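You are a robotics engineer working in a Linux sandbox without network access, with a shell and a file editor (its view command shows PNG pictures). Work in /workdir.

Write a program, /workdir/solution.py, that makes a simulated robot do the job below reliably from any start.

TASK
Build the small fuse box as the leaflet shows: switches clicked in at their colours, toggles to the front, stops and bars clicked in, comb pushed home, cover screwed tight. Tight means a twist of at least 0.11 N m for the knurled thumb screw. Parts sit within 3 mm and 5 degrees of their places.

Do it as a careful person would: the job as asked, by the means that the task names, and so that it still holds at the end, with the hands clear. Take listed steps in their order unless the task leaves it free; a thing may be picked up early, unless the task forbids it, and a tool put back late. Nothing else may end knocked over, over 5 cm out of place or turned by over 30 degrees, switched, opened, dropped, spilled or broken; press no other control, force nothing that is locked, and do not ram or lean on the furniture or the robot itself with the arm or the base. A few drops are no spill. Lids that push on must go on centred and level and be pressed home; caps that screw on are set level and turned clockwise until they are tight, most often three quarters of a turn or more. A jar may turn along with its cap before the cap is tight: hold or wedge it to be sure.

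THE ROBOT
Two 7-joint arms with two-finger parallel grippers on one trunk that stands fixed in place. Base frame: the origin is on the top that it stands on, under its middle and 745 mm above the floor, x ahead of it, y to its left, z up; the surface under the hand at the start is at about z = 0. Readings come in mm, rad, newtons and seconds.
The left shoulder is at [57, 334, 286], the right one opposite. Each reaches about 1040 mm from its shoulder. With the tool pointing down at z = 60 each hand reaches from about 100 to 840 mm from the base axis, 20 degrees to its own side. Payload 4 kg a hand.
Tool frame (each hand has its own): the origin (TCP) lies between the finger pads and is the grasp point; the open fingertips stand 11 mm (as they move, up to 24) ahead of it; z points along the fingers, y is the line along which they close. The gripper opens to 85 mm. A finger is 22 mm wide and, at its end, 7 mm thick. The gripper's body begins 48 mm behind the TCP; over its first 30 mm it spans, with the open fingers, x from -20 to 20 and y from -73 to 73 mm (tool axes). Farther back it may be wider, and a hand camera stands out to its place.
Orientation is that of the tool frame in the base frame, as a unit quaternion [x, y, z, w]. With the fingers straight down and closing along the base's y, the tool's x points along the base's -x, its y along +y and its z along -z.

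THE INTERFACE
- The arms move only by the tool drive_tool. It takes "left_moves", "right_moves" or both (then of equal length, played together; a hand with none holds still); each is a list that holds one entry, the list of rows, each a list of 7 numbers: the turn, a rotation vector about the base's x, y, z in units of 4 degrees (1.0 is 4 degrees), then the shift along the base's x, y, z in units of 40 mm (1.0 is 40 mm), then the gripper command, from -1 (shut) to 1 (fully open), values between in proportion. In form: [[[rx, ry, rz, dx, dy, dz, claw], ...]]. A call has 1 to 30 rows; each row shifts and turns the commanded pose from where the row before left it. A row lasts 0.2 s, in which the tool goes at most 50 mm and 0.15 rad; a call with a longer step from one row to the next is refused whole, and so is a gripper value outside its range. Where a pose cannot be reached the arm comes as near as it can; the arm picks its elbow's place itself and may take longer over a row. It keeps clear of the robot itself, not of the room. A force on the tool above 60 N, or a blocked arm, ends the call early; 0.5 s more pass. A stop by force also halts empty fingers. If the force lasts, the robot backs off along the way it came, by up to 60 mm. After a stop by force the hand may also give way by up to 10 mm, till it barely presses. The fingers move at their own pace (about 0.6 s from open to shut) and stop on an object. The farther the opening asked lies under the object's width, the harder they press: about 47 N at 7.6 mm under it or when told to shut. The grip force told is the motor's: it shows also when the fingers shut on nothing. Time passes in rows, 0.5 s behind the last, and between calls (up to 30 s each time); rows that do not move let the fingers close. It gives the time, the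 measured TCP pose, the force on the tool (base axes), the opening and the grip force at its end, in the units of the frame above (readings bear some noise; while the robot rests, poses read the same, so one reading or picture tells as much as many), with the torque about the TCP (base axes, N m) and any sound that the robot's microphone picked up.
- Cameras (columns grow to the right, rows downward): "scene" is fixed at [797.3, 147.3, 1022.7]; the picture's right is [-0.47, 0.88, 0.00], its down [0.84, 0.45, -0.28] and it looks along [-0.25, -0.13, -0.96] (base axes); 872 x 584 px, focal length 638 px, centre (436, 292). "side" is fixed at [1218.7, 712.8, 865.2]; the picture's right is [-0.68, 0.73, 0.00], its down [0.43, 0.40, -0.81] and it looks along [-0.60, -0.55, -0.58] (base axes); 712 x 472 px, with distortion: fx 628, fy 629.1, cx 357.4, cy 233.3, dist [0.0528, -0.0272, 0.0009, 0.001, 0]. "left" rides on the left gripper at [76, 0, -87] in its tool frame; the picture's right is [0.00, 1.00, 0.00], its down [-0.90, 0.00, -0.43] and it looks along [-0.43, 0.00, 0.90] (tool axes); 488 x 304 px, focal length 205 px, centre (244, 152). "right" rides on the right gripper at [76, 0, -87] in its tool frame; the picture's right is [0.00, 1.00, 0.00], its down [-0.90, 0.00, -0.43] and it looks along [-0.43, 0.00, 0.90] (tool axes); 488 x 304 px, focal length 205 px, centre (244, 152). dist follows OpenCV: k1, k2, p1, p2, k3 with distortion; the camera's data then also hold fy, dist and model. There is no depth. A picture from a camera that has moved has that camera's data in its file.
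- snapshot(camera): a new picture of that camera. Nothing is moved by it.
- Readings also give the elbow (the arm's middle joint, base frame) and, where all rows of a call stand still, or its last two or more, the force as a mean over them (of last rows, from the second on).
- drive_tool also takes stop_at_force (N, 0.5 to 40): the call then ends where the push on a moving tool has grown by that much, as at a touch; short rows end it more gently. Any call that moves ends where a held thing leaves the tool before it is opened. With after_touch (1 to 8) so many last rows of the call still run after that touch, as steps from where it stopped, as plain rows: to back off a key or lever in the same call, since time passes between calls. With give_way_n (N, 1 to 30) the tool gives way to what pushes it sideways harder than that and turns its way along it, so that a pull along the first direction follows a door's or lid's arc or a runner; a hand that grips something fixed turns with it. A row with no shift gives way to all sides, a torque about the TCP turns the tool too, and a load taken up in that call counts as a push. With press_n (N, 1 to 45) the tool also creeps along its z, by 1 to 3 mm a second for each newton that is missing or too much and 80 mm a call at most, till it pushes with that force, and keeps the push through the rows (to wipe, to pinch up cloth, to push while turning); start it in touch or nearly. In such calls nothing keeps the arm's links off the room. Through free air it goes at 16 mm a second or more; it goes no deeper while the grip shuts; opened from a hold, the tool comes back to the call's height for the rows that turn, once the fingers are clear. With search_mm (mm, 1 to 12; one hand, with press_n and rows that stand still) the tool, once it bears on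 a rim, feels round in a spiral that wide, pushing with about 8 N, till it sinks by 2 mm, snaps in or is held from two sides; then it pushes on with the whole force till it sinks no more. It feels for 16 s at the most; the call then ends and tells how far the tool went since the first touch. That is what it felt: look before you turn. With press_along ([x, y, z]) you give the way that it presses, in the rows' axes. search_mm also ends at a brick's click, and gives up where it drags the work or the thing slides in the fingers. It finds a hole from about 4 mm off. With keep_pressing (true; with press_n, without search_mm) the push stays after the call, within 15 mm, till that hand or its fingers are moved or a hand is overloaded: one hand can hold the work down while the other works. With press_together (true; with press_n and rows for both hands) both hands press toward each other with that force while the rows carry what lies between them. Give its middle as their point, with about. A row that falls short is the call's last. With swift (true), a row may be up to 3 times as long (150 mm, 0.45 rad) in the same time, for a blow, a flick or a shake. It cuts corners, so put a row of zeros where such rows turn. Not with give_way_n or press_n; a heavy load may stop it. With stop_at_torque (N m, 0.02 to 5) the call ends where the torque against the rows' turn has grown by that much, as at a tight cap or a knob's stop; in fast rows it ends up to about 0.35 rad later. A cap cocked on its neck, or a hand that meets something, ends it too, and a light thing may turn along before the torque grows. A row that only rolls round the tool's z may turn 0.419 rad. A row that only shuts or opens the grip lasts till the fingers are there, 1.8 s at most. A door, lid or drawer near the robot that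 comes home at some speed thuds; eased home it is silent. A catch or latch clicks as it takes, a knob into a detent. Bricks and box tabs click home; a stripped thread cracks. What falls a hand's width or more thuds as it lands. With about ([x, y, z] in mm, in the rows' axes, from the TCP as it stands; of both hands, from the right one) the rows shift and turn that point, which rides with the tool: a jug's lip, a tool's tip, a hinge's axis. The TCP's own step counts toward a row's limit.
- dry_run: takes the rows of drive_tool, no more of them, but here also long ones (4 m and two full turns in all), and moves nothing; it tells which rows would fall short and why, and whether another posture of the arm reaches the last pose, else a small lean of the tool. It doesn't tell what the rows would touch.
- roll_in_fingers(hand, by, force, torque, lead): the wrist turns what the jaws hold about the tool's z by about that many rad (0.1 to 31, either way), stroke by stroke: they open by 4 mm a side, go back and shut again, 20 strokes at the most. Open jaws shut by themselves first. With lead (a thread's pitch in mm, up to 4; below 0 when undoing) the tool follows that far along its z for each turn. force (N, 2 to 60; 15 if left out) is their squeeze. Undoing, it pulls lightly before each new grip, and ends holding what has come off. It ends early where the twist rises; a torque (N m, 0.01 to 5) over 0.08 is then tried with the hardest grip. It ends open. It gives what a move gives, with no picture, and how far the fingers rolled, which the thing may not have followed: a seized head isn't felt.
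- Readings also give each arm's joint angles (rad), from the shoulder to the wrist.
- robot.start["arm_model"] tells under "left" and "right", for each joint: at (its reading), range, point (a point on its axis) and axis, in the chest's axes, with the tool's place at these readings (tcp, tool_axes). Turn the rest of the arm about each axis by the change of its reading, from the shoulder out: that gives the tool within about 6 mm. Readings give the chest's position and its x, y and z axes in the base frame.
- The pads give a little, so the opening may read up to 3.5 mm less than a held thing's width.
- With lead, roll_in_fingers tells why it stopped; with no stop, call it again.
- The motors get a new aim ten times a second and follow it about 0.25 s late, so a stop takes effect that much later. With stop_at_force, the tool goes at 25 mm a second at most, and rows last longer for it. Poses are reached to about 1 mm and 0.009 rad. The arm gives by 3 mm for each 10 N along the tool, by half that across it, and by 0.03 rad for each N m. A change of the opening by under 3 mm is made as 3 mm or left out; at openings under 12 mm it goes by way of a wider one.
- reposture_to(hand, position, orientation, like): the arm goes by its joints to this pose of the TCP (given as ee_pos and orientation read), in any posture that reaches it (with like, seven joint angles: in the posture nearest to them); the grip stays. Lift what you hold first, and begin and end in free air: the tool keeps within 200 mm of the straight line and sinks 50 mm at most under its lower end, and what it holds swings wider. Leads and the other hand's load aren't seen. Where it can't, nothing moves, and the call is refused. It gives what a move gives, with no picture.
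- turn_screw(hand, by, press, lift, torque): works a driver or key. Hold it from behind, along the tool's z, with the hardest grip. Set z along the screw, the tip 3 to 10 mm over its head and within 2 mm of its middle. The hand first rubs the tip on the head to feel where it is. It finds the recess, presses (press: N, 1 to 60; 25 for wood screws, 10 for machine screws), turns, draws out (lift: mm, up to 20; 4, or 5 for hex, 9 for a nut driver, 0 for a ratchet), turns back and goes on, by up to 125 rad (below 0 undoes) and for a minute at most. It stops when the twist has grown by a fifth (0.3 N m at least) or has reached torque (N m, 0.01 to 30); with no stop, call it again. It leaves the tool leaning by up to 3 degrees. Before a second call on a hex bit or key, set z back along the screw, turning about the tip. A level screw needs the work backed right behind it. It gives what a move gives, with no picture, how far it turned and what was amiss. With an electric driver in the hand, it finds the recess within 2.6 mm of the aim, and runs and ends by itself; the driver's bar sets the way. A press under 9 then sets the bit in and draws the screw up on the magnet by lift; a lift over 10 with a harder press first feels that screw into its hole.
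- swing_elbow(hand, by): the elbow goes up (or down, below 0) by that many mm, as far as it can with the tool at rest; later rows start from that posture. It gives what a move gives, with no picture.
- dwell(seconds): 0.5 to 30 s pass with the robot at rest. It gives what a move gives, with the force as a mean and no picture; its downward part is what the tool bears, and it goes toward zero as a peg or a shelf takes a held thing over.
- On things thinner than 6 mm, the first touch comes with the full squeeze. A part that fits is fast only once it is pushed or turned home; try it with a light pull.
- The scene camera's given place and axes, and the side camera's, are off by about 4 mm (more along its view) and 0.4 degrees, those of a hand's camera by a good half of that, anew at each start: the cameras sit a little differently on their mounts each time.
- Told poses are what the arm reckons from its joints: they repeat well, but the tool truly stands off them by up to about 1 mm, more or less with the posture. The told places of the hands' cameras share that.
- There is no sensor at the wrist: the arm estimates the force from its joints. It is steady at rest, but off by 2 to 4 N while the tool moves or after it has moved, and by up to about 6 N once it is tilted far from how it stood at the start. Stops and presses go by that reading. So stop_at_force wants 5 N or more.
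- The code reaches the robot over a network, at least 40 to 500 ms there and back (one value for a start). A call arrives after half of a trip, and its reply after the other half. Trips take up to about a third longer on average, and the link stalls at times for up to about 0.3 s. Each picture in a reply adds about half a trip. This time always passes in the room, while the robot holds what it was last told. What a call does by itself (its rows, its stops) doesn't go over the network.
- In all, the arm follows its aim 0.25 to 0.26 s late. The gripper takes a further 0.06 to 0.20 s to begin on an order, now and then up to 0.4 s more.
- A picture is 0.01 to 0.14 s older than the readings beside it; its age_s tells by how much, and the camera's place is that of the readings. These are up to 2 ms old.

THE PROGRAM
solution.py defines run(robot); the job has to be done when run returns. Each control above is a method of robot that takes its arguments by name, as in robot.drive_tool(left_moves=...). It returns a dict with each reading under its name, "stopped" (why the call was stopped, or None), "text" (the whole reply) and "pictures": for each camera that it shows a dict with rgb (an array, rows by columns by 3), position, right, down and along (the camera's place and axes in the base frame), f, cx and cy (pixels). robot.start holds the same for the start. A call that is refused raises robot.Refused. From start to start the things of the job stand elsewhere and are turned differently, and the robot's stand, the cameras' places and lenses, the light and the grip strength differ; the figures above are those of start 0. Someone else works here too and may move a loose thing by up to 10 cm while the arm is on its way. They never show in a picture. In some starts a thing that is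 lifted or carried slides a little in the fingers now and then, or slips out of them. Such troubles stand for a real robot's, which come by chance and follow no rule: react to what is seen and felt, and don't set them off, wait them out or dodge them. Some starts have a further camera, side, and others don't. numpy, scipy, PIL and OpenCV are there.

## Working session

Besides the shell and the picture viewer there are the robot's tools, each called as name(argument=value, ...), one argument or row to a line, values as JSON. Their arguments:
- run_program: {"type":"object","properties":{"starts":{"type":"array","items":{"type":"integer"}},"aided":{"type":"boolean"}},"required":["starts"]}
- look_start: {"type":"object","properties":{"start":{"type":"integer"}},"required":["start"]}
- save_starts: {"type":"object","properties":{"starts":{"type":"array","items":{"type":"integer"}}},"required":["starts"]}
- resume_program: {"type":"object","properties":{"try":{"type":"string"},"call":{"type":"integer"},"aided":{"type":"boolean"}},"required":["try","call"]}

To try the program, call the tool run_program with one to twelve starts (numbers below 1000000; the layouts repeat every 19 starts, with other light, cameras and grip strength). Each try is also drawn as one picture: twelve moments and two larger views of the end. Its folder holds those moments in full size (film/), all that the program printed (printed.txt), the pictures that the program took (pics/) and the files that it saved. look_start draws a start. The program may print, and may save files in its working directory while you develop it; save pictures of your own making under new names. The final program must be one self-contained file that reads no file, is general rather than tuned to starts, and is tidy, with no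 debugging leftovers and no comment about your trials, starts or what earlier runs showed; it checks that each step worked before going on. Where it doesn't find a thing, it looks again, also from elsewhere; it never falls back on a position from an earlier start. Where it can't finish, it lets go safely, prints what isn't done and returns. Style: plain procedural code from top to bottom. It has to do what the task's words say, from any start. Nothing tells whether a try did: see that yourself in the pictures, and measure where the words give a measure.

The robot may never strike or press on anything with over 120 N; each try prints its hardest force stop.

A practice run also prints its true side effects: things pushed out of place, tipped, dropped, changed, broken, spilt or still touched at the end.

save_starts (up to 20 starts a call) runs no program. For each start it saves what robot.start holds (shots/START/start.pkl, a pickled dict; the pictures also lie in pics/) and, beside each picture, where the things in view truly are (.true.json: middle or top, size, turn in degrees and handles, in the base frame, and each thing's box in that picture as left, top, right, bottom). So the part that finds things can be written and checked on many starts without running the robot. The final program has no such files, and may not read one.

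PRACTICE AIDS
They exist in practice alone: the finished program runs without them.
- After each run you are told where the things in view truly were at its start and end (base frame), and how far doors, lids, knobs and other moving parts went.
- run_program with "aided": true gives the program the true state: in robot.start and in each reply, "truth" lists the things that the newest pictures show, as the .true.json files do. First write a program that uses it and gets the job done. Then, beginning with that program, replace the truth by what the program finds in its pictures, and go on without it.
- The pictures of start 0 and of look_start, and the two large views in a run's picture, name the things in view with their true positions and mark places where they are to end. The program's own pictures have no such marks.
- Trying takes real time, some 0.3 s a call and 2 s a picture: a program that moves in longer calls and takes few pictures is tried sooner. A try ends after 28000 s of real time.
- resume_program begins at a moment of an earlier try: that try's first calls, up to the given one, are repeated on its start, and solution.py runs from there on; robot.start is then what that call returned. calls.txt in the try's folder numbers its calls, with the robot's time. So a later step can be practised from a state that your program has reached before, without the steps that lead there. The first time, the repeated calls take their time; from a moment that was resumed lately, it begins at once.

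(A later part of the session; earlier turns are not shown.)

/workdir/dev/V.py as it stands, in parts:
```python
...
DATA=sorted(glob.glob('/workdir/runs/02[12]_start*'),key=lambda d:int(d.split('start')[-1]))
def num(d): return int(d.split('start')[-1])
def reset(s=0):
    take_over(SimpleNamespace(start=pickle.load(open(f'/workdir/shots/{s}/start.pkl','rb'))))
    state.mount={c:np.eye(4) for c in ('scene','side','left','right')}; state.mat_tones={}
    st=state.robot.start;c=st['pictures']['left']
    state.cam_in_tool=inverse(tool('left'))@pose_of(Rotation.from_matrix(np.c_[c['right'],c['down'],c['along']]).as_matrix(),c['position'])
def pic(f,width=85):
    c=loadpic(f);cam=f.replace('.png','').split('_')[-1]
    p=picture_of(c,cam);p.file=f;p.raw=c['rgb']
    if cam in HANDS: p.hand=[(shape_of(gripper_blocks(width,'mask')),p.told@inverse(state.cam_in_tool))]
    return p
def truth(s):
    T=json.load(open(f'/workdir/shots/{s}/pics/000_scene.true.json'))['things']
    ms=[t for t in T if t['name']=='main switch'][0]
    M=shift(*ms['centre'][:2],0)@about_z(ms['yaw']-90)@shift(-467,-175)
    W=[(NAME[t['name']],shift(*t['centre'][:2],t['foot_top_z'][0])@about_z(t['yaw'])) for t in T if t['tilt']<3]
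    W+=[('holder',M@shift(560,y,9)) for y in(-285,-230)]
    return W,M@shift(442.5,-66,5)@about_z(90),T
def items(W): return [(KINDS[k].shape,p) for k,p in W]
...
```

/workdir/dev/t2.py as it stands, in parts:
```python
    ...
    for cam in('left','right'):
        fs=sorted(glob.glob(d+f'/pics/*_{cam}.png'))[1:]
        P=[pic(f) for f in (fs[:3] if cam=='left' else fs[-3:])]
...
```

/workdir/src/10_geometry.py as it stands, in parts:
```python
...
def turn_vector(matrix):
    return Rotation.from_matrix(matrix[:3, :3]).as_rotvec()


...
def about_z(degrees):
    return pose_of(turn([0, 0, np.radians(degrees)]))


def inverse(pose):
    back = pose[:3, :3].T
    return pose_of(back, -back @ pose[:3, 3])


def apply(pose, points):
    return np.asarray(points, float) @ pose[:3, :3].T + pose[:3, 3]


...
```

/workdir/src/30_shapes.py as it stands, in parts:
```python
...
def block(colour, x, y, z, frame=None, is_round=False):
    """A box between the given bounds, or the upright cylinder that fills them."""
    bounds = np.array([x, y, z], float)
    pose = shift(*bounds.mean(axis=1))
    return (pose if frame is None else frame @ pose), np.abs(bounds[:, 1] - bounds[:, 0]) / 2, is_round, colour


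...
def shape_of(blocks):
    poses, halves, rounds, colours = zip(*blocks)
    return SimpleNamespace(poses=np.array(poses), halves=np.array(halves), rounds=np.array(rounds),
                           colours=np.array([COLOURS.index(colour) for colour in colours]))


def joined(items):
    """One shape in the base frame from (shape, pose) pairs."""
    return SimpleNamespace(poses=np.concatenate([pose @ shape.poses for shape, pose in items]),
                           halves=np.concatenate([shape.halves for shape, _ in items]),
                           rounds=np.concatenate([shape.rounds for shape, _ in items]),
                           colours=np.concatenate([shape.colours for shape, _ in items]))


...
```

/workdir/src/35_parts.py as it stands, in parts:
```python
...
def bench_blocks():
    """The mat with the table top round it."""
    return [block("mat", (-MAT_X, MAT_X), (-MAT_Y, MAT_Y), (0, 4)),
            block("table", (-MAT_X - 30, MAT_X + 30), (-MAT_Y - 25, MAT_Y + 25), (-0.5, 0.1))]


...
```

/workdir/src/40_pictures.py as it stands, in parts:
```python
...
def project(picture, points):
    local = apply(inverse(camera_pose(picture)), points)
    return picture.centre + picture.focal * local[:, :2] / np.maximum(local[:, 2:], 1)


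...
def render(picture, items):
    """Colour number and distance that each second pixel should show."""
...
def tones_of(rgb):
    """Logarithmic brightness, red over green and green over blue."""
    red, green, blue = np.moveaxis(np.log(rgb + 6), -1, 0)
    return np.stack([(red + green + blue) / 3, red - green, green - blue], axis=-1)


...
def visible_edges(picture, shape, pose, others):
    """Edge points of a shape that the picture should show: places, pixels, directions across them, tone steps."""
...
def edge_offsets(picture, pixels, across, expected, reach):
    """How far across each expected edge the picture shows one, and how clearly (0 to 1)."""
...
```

View /workdir/pics/v.png

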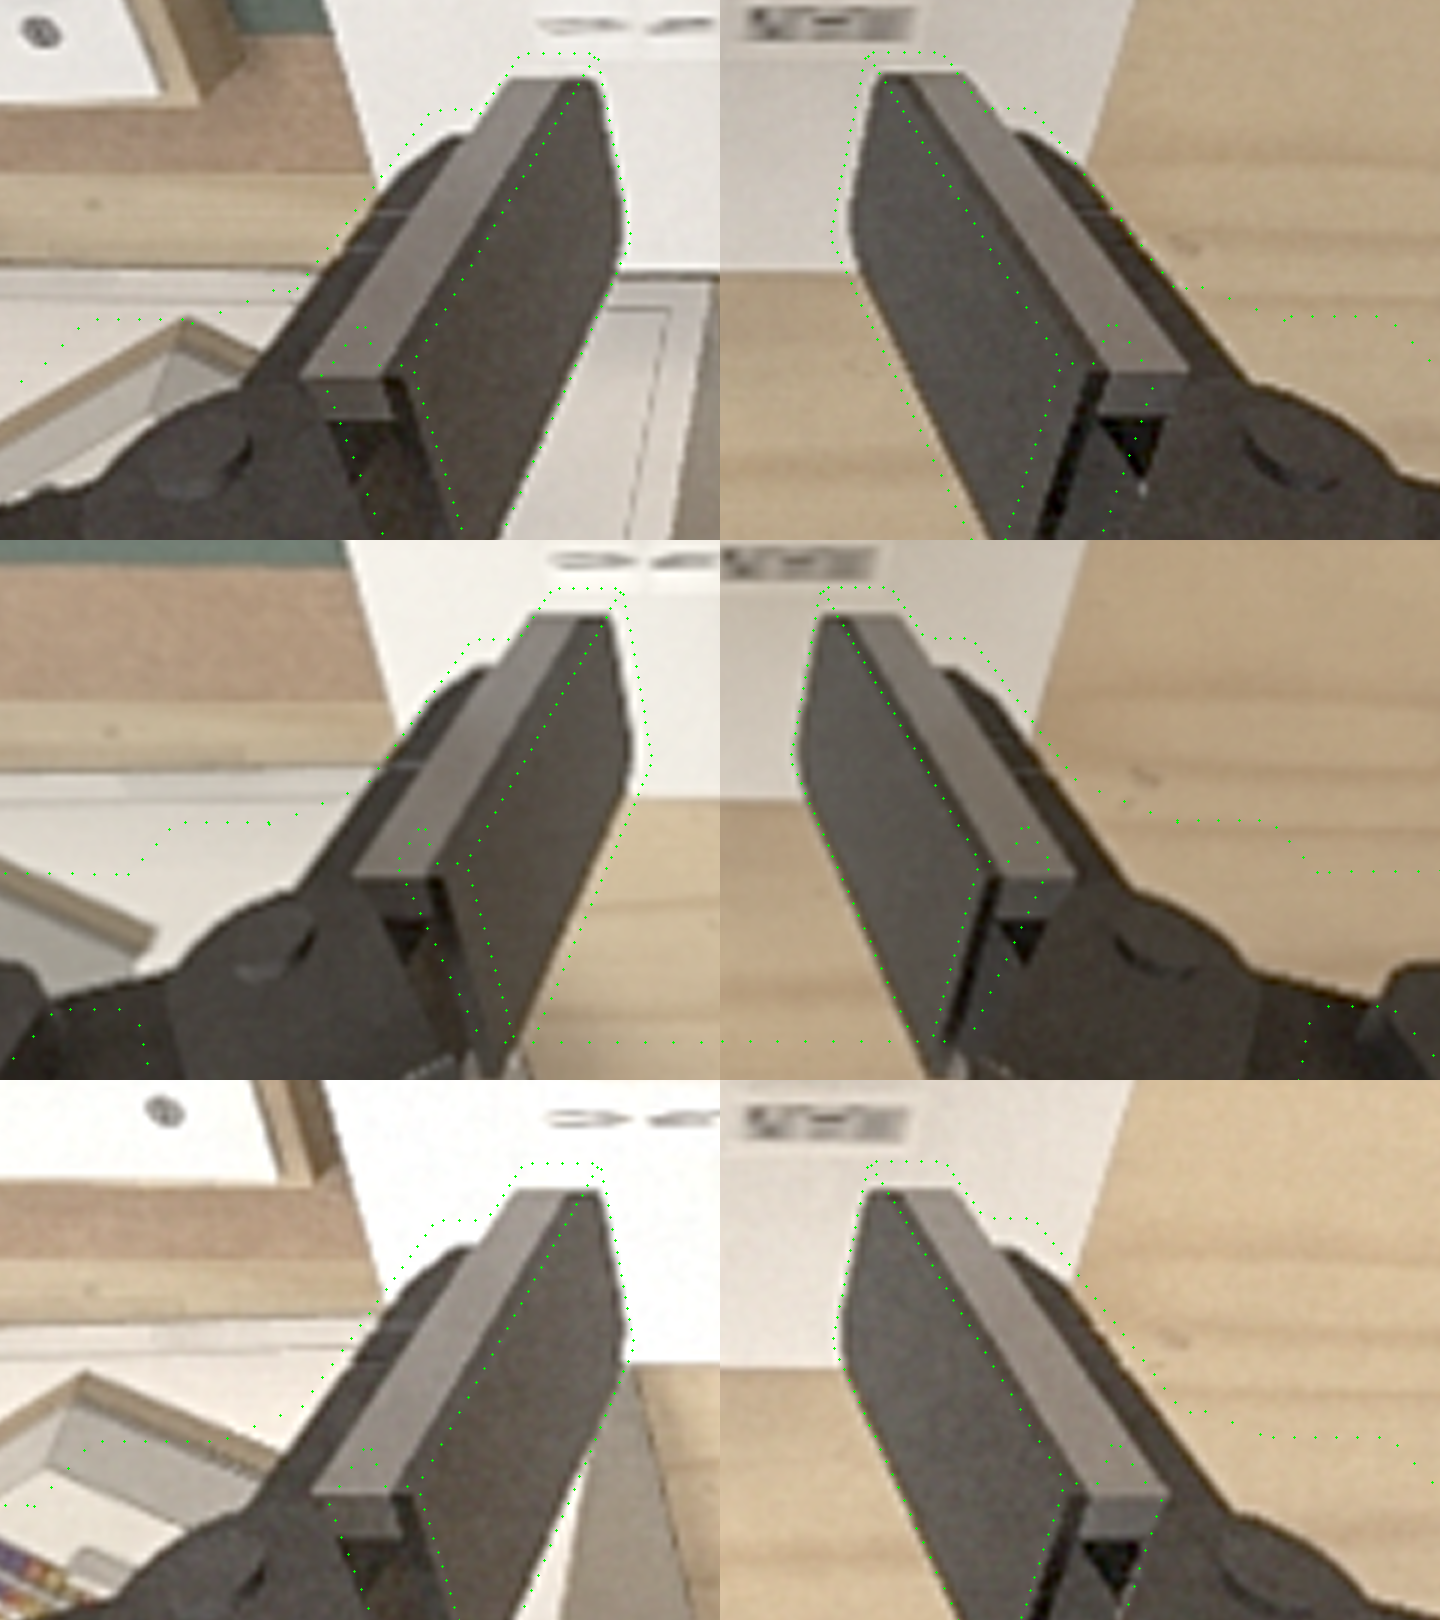

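```bash
cd /workdir/dev; cat > t3.py <<'E'
from V import *
def pads(x): return shape_of([block('dark',(-x[0],x[0]),(x[1],x[2]),(x[3],x[4]),side) for side in (about_z(0),about_z(180))])
S=[]
for d in DATA:
    s=num(d);reset(s);W,B,T=truth(s)
    for cam in HANDS:
        fs=sorted(glob.glob(d+f'/pics/*_{cam}.png'))[1:]
        P=[pic(f) for f in (fs[:3] if cam=='left' else fs[-3:])]
        k,b=W[0]
        q,sh=fit(P,KINDS['base'].shape,b,[3,3,.05,.01,.01,2],items(W[1:]+[('bench',B)]),[2.5]*3+[.3]*3)
        S.append((s,cam,state.mount[cam].copy(),P,[p.hand[0][1] for p in P]))
x=np.array([10.5,43,50,-27,8.5])
def mask(g): return [(shape_of([block('mask',(-9,9),(49,56),(-32,3),side) for side in (about_z(0),about_z(180))]+[block('mask',(-16,16),(-70,70),(-60,-25))]),g)]
for reach in (4,3,3,2,2,2):
    J=[];r=[];w=[]
    for s,cam,M,P,G in S:
        state.mount[cam]=M
        for p,g in zip(P,G):
            p.hand=[];sh=pads(x)
            pl,px,ac,ex=visible_edges(p,sh,g,mask(g)); k=abs(ex).sum(1)>0;pl,px,ac,ex=pl[k],px[k],ac[k],ex[k]
            off,cl=edge_offsets(p,px,ac,ex,reach)
            L=apply(inverse(g),pl);A=abs(L)
            D=np.zeros((5,len(L),3));D[0,:,0]=np.sign(L[:,0])*(abs(A[:,0]-x[0])<.01);D[1,:,1]=np.sign(L[:,1])*(abs(A[:,1]-x[1])<.01);D[2,:,1]=np.sign(L[:,1])*(abs(A[:,1]-x[2])<.01);D[3,:,2]=abs(L[:,2]-x[3])<.01;D[4,:,2]=abs(L[:,2]-x[4])<.01
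            J.append(np.array([((project(p,apply(g,L+.01*dd))-px)*ac).sum(1)/.01 for dd in D]).T);r.append(off);w.append(cl)
    J=np.vstack(J);r=np.concatenate(r);w=np.concatenate(w)
    x=x+np.linalg.solve(J.T@(J*w[:,None])+np.eye(5)*3,J.T@(w*r));print(x,np.std(r[w>.5]),len(r))
E=[]
for s,cam,M,P,G in S:
    out=[]
    for p,g in zip(P,G):
        state.mount[cam]=np.eye(4)
        _,sh=fit([p],pads(x),g,np.full(6,1e-4),mask(g),[2.5]*3+[.05]*3,reaches=(8,6,4,3,2,1.5))
        Q=state.cam_in_tool; pt=np.array([0,0,70.])
        e=apply(Q@state.mount[cam]@inverse(M)@inverse(Q),pt)-pt;out+=[e,round(sh,2)];E.append(e)
    print(s,cam,*out)
print(np.mean(E,0),np.std(E,0))
E
python t3.py
```

```text
[  9.56  42.3   50.45 -27.     9.02] 1.3435807781274292 5148
[  9.37  42.32  50.57 -27.     9.23] 0.933721745037038 5070
[  9.33  42.32  50.6  -27.     9.28] 0.9262348603398509 5097
[  9.35  42.33  50.58 -27.     9.28] 0.9019460815626495 5109
[  9.36  42.33  50.57 -27.     9.28] 0.899824893943113 5115
[  9.36  42.33  50.57 -27.     9.28] 0.8980959117709888 5115
0 left [-1.99 -0.41 -0.74] 0.62 [ 0.42 -0.42 -0.61] 0.69 [ 0.46 -0.43 -0.64] 0.64
0 right [-2.3  -0.74 -0.13] 0.61 [ 0.06 -0.76 -0.21] 0.62 [ 0.04 -0.74 -0.11] 0.58
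1 left [ 0.19 -0.45  1.25] 0.66 [ 0.04 -0.44  1.21] 0.68 [ 0.13 -0.43  1.23] 0.66
1 right [ 3.73  2.35 -6.48] 0.45 [-0.37 -0.58  0.12] 0.67 [ 4.39  2.52 -6.82] 0.51
2 left [0.14 0.55 0.24] 0.61 [0.08 0.5  0.35] 0.61 [0.09 0.59 0.37] 0.61
2 right [-0.02  0.27  0.15] 0.63 [-0.02  0.28  0.16] 0.63 [-0.06  0.26  0.14] 0.6
3 left [-0.28 -0.43  0.05] 0.56 [-0.47 -0.39  0.06] 0.61 [-0.25 -0.46  0.13] 0.61
3 right [-2.36 -0.2   0.63] 0.67 [-0.33 -0.21  0.71] 0.62 [-0.46 -0.19  0.75] 0.59
4 left [-0.14  0.76 -0.54] 0.58 [-0.37  0.77 -0.55] 0.61 [-0.25  0.79 -0.5 ] 0.62
4 right [-0.19  0.55  0.47] 0.59 [-0.23  0.56  0.62] 0.64 [-0.24  0.57  0.58] 0.6
5 left [ 0.52  0.08 -0.65] 0.62 [ 0.56  0.08 -0.65] 0.65 [ 0.5   0.08 -0.63] 0.63
5 right [ 0.67 -0.05  0.27] 0.61 [ 0.72 -0.07  0.12] 0.6 [ 0.75 -0.09  0.04] 0.61
6 left [-0.52  0.4  -0.23] 0.61 [-0.56  0.4  -0.2 ] 0.62 [-0.57  0.39 -0.24] 0.62
6 right [-0.64  0.25  0.51] 0.62 [-0.57  0.26  0.51] 0.67 [-0.53  0.26  0.52] 0.64
7 left [-4.13  0.53 -0.36] 0.57 [ 0.51  0.47 -0.31] 0.6 [ 0.44  0.48 -0.19] 0.6
7 right [ 2.1  -3.49 -2.27] 0.43 [0.48 0.58 0.04] 0.6 [0.41 0.65 0.16] 0.6
9 left [ 0.18  0.13 -0.68] 0.61 [ 0.33  0.12 -0.77] 0.61 [ 0.3   0.13 -0.66] 0.63
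9 right [ 0.15  0.34 -0.25] 0.54 [ 0.27  0.31 -0.39] 0.51 [ 0.32  0.28 -0.48] 0.56
13 left [ 1.   -3.47 -8.44] 0.46 [ 0.38 -0.02 -0.6 ] 0.62 [ 3.15 -3.23 -8.05] 0.48
13 right [-3.71  0.02 -0.99] 0.62 [ 0.67  0.02 -1.12] 0.6 [ 0.93 -0.03 -0.96] 0.53
14 left [-0.61  0.46 -0.2 ] 0.61 [-0.64  0.45 -0.13] 0.63 [-0.69  0.45 -0.11] 0.6
14 right [-0.53  0.32  0.12] 0.61 [-0.5   0.32  0.2 ] 0.64 [-0.53  0.3   0.11] 0.61
16 left [ 0.97 -0.55  0.11] 0.58 [ 0.95 -0.57  0.06] 0.62 [ 0.9  -0.55  0.03] 0.58
16 right [ 0.32 -0.31  0.27] 0.58 [ 0.31 -0.3   0.28] 0.6 [ 0.27 -0.28  0.22] 0.6
18 left [0.25 0.54 0.03] 0.64 [0.22 0.57 0.04] 0.65 [0.26 0.54 0.1 ] 0.58
18 right [ 0.01  0.63 -0.54] 0.55 [ 0.22  0.63 -0.69] 0.63 [ 0.2   0.63 -0.72] 0.6
27 left [-1.05 -0.34  0.17] 0.59 [-1.02 -0.34  0.14] 0.63 [-1.05 -0.33  0.23] 0.58
27 right [-0.38 -0.41  0.17] 0.56 [-0.19 -0.47  0.24] 0.65 [-0.42 -0.45  0.43] 0.56
[ 0.01  0.01 -0.41] [1.15 0.86 1.67]
```

```bash
cd /workdir/dev; cat > t4.py <<'E'
from V import *
out=[];mounts={}
for d in DATA:
    s=num(d);reset(s);W,B,T=truth(s)
    for cam in HANDS+('scene',):
        fs=sorted(glob.glob(d+f'/pics/*_{cam}.png'))[1:]
        if cam=='scene':
            fs=fs[:1];P=[pic(fs[0])]
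            fit(P,joined(items(W)),np.eye(4),np.full(6,1e-4),items([('bench',B)]),[5]*3+[.5]*3,reaches=(10,8,6,4,3,2,1.5))
            B2,sh=fit(P,shape_of(bench_blocks()[:1]),B,[8,8,.01,.01,.01,1],items(W),reaches=(8,6,4,3,2))
            print(s,'scene',state.mount[cam][:3,3],np.degrees(turn_vector(state.mount[cam])),'bench',(inverse(B)@B2)[:2,3],round(sh,2))
        else:
            P=[pic(f) for f in (fs[:3] if cam=='left' else fs[-3:])]
            fit(P,KINDS['base'].shape,W[0][1],[3,3,.05,.01,.01,2],items(W[1:]+[('bench',B)]),[2.5]*3+[.3]*3)
        mounts[s,cam]=state.mount[cam]
        for f in fs:
            p=pic(f);col,dist=render(p,items(W+[('bench',B)]));t=tones_of(p.rgb[1::2,1::2]);ref=np.median(t[col==MAT],0)
            k=np.ones((3,3),np.uint8);c8=col.astype(np.uint8);pure=cv2.erode(c8,k)==cv2.dilate(c8,k)
            for c in range(len(COLOURS)):
                for pu in (0,1):
                    q=t[(col==c)&(pure|(pu==0))]-ref
                    if len(q): out.append((s,cam,c,pu,q[np.random.permutation(len(q))[:300]],ref))
pickle.dump(out,open('tones.pkl','wb'));pickle.dump(mounts,open('mounts.pkl','wb'))
E
python t4.py; cat > t5.py <<'E'
from V import *
out=pickle.load(open('tones.pkl','rb'))
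for c,n in enumerate(COLOURS):
    for cams,pu in((HANDS,1),(HANDS,0),(('scene',),0)):
        q=[o[4] for o in out if o[2]==c and o[1] in cams and o[3]==pu]
        if not q: continue
        q=np.concatenate(q);P=np.percentile(q,[10,50,90],0)
        print(f'{n:7}{cams[0]:6}{pu} {len(q):6}',*[P[:,i] for i in range(3)])
print(np.percentile([o[5] for o in out if o[1]=='scene'],[0,10,50,90,100],0))
E
python t5.py
```

```text
0 scene [4.19 3.04 0.84] [ 0.04  0.19 -0.19] bench [ 5.48 -1.8 ] 0.68
1 scene [-3.4  -2.24  2.95] [-0.14 -0.07  0.08] bench [ 4.5  -1.85] 0.54
2 scene [-1.21  2.54 -1.8 ] [0.36 0.04 0.19] bench [ 5.4  -1.72] 0.67
3 scene [-1.88 -3.12  7.47] [ 0.03 -0.27  0.37] bench [ 5.41 -2.07] 0.71
4 scene [ 0.22  3.04 -5.43] [0.07 0.06 0.13] bench [ 5.89 -2.01] 0.67
5 scene [ 2.58 -0.04 -0.08] [-0.32 -0.49  0.04] bench [ 5.   -1.96] 0.67
6 scene [4.02 1.61 2.04] [-0.35 -0.22 -0.24] bench [ 5.39 -1.71] 0.62
7 scene [ 8.39  4.2  11.43] [-0.11  0.21 -0.18] bench [ 5.52 -2.09] 0.67
9 scene [ 0.94 -0.03 -5.63] [ 0.06 -0.23  0.31] bench [ 5.2  -1.82] 0.69
13 scene [1.06 3.52 1.96] [-0.21  0.22  0.19] bench [ 5.21 -2.  ] 0.69
14 scene [-0.65  2.91  0.81] [0.3  0.02 0.2 ] bench [ 4.7  -2.02] 0.64
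16 scene [-0.57 -2.03 -0.98] [ 0.04  0.3  -0.07] bench [ 4.53 -2.18] 0.71
18 scene [-0.9   0.82 -1.57] [-0.05 -0.23 -0.02] bench [ 4.53 -2.17] 0.56
27 scene [ 1.91 -2.17 -2.01] [-0.14  0.01 -0.27] bench [ 5.39 -1.69] 0.58
mat    left  1  73500 [-0.37  0.    0.25] [-0.32  0.    0.03] [-0.11  0.    0.04]
mat    left  0  73500 [-0.4   0.    0.26] [-0.25 -0.    0.03] [-0.12  0.    0.04]
mat    scene 0   4200 [-0.29  0.    0.29] [-0.15 -0.    0.02] [-0.1   0.    0.03]
table  left  1  73500 [-0.    0.42  0.74] [-0.17 -0.05  0.04] [-0.17 -0.06  0.05]
table  left  0  73500 [-0.    0.42  0.74] [-0.17 -0.05  0.04] [-0.17 -0.05  0.05]
table  scene 0   4200 [-0.01  0.33  0.67] [-0.16 -0.03  0.06] [-0.17 -0.04  0.06]
white  left  1  51268 [0.5  0.88 1.1 ] [-0.22 -0.2  -0.16] [-0.23 -0.21 -0.18]
white  left  0  51857 [0.44 0.86 1.1 ] [-0.22 -0.2  -0.15] [-0.23 -0.21 -0.16]
white  scene 0   4200 [0.62 0.92 1.01] [-0.22 -0.2  -0.17] [-0.22 -0.21 -0.18]
grey   left  1  53573 [-0.15  0.29  0.82] [-0.21 -0.16 -0.11] [-0.22 -0.17 -0.12]
grey   left  0  53680 [-0.17  0.3   0.83] [-0.21 -0.16 -0.1 ] [-0.22 -0.17 -0.11]
grey   scene 0   4200 [-0.08  0.41  0.81] [-0.21 -0.16 -0.1 ] [-0.23 -0.18 -0.11]
steel  left  1  30997 [0.24 0.64 1.05] [-0.25 -0.22 -0.19] [-0.27 -0.24 -0.22]
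steel  left  0  32689 [0.22 0.61 1.02] [-0.25 -0.22 -0.19] [-0.26 -0.24 -0.21]
steel  scene 0   4200 [0.69 0.88 1.06] [-0.25 -0.23 -0.22] [-0.27 -0.25 -0.23]
slate  left  1  18082 [-0.62 -0.16  0.28] [-0.23 -0.19 -0.11] [-0.27 -0.23 -0.16]
slate  left  0  41588 [-0.62 -0.08  0.48] [-0.22 -0.18 -0.03] [-0.26 -0.21 -0.09]
slate  scene 0   4103 [-0.55 -0.15  0.36] [-0.22 -0.15 -0.01] [-0.26 -0.21 -0.06]
dark   left  1  23693 [-0.97 -0.54  0.02] [-0.21 -0.18 -0.12] [-0.25 -0.22 -0.16]
dark   left  0  52805 [-0.83 -0.25  0.48] [-0.22 -0.18 -0.02] [-0.25 -0.21 -0.08]
dark   scene 0   3666 [-0.51 -0.06  0.58] [-0.23 -0.19  0.01] [-0.26 -0.22 -0.03]
red    left  1  19063 [-0.39  0.03  0.38] [0.47 0.88 1.12] [-0.2  -0.15 -0.09]
red    left  0  34102 [-0.4   0.05  0.51] [0.1  0.71 1.07] [-0.21 -0.16 -0.1 ]
red    scene 0   1323 [-0.11  0.11  0.45] [0.04 0.54 0.86] [-0.21 -0.18 -0.16]
orange left  1   6779 [-0.16  0.15  0.63] [0.2  0.41 0.48] [0.11 0.5  0.87]
orange left  0  19860 [-0.15  0.2   0.64] [0.01 0.33 0.46] [-0.09  0.25  0.74]
orange scene 0   1236 [0.02 0.32 0.65] [-0.01  0.23  0.39] [-0.11  0.13  0.55]
yellow left  1  14794 [-0.02  0.37  0.57] [-0.04 -0.01  0.04] [0.6  1.03 1.42]
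yellow left  0  32198 [-0.01  0.4   0.66] [-0.11 -0.02  0.03] [0.06 0.73 1.31]
yellow scene 0   1788 [0.19 0.49 0.72] [-0.13 -0.05 -0.  ] [0.02 0.48 0.99]
purple left  1   4884 [-0.24  0.03  0.33] [0.07 0.17 0.24] [-0.99 -0.88 -0.72]
purple left  0  15526 [-0.24  0.12  0.49] [-0.13  0.09  0.21] [-0.95 -0.74 -0.32]
purple scene 0   1228 [-0.11  0.21  0.5 ] [-0.14  0.03  0.18] [-0.94 -0.65 -0.34]
blue   left  1  25065 [-0.77 -0.07  0.22] [-0.71 -0.55 -0.41] [-0.83 -0.74 -0.65]
blue   left  0  41034 [-0.73 -0.11  0.29] [-0.67 -0.48 -0.13] [-0.81 -0.69 -0.31]
blue   scene 0   2864 [-0.23  0.19  0.38] [-0.6  -0.45 -0.23] [-0.77 -0.66 -0.34]
green  left  1  24145 [-0.72 -0.15  0.19] [-1.05 -0.87 -0.62] [0.16 0.28 0.44]
green  left  0  38226 [-0.74 -0.18  0.3 ] [-1.01 -0.77 -0.27] [0.02 0.25 0.42]
green  scene 0   2967 [-0.43  0.09  0.31] [-0.91 -0.73 -0.32] [0.04 0.21 0.31]
brass  left  1  20493 [-0.77  0.06  0.91] [-0.21 -0.04  0.12] [-0.18  0.19  0.63]
brass  left  0  34378 [-0.69 -0.    0.82] [-0.33 -0.07  0.07] [-0.31  0.11  0.54]
brass  scene 0   1673 [-0.42  0.21  0.75] [-0.32 -0.11 -0.03] [-0.15  0.08  0.39]
copper left  1   1270 [-0.64 -0.1   0.46] [0.18 0.29 0.39] [0.02 0.18 0.37]
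copper left  0   8124 [-0.71 -0.21  0.45] [0.04 0.24 0.35] [-0.14  0.12  0.29]
copper scene 0   1126 [-0.34 -0.1   0.23] [0.12 0.21 0.28] [-0.06  0.06  0.18]
wood   left  1  19857 [-0.6  -0.15  0.48] [-0.09 -0.01  0.05] [-0.03  0.07  0.16]
wood   left  0  46417 [-0.54  0.18  0.6 ] [-0.15 -0.07  0.03] [-0.13 -0.01  0.12]
wood   scene 0   4200 [-0.3   0.27  0.64] [-0.16 -0.08  0.03] [-0.14 -0.02  0.1 ]
mask   left  1  73500 [-1.33 -0.78  0.52] [-0.18 -0.11 -0.03] [-0.2  -0.14  0.01]
mask   left  0  73500 [-1.3  -0.76  0.54] [-0.18 -0.11 -0.02] [-0.2  -0.13  0.02]
[[4.32 0.2  0.19]
 [4.4  0.21 0.22]
 [4.43 0.22 0.26]
 [4.55 0.25 0.28]
 [4.77 0.33 0.3 ]]
```

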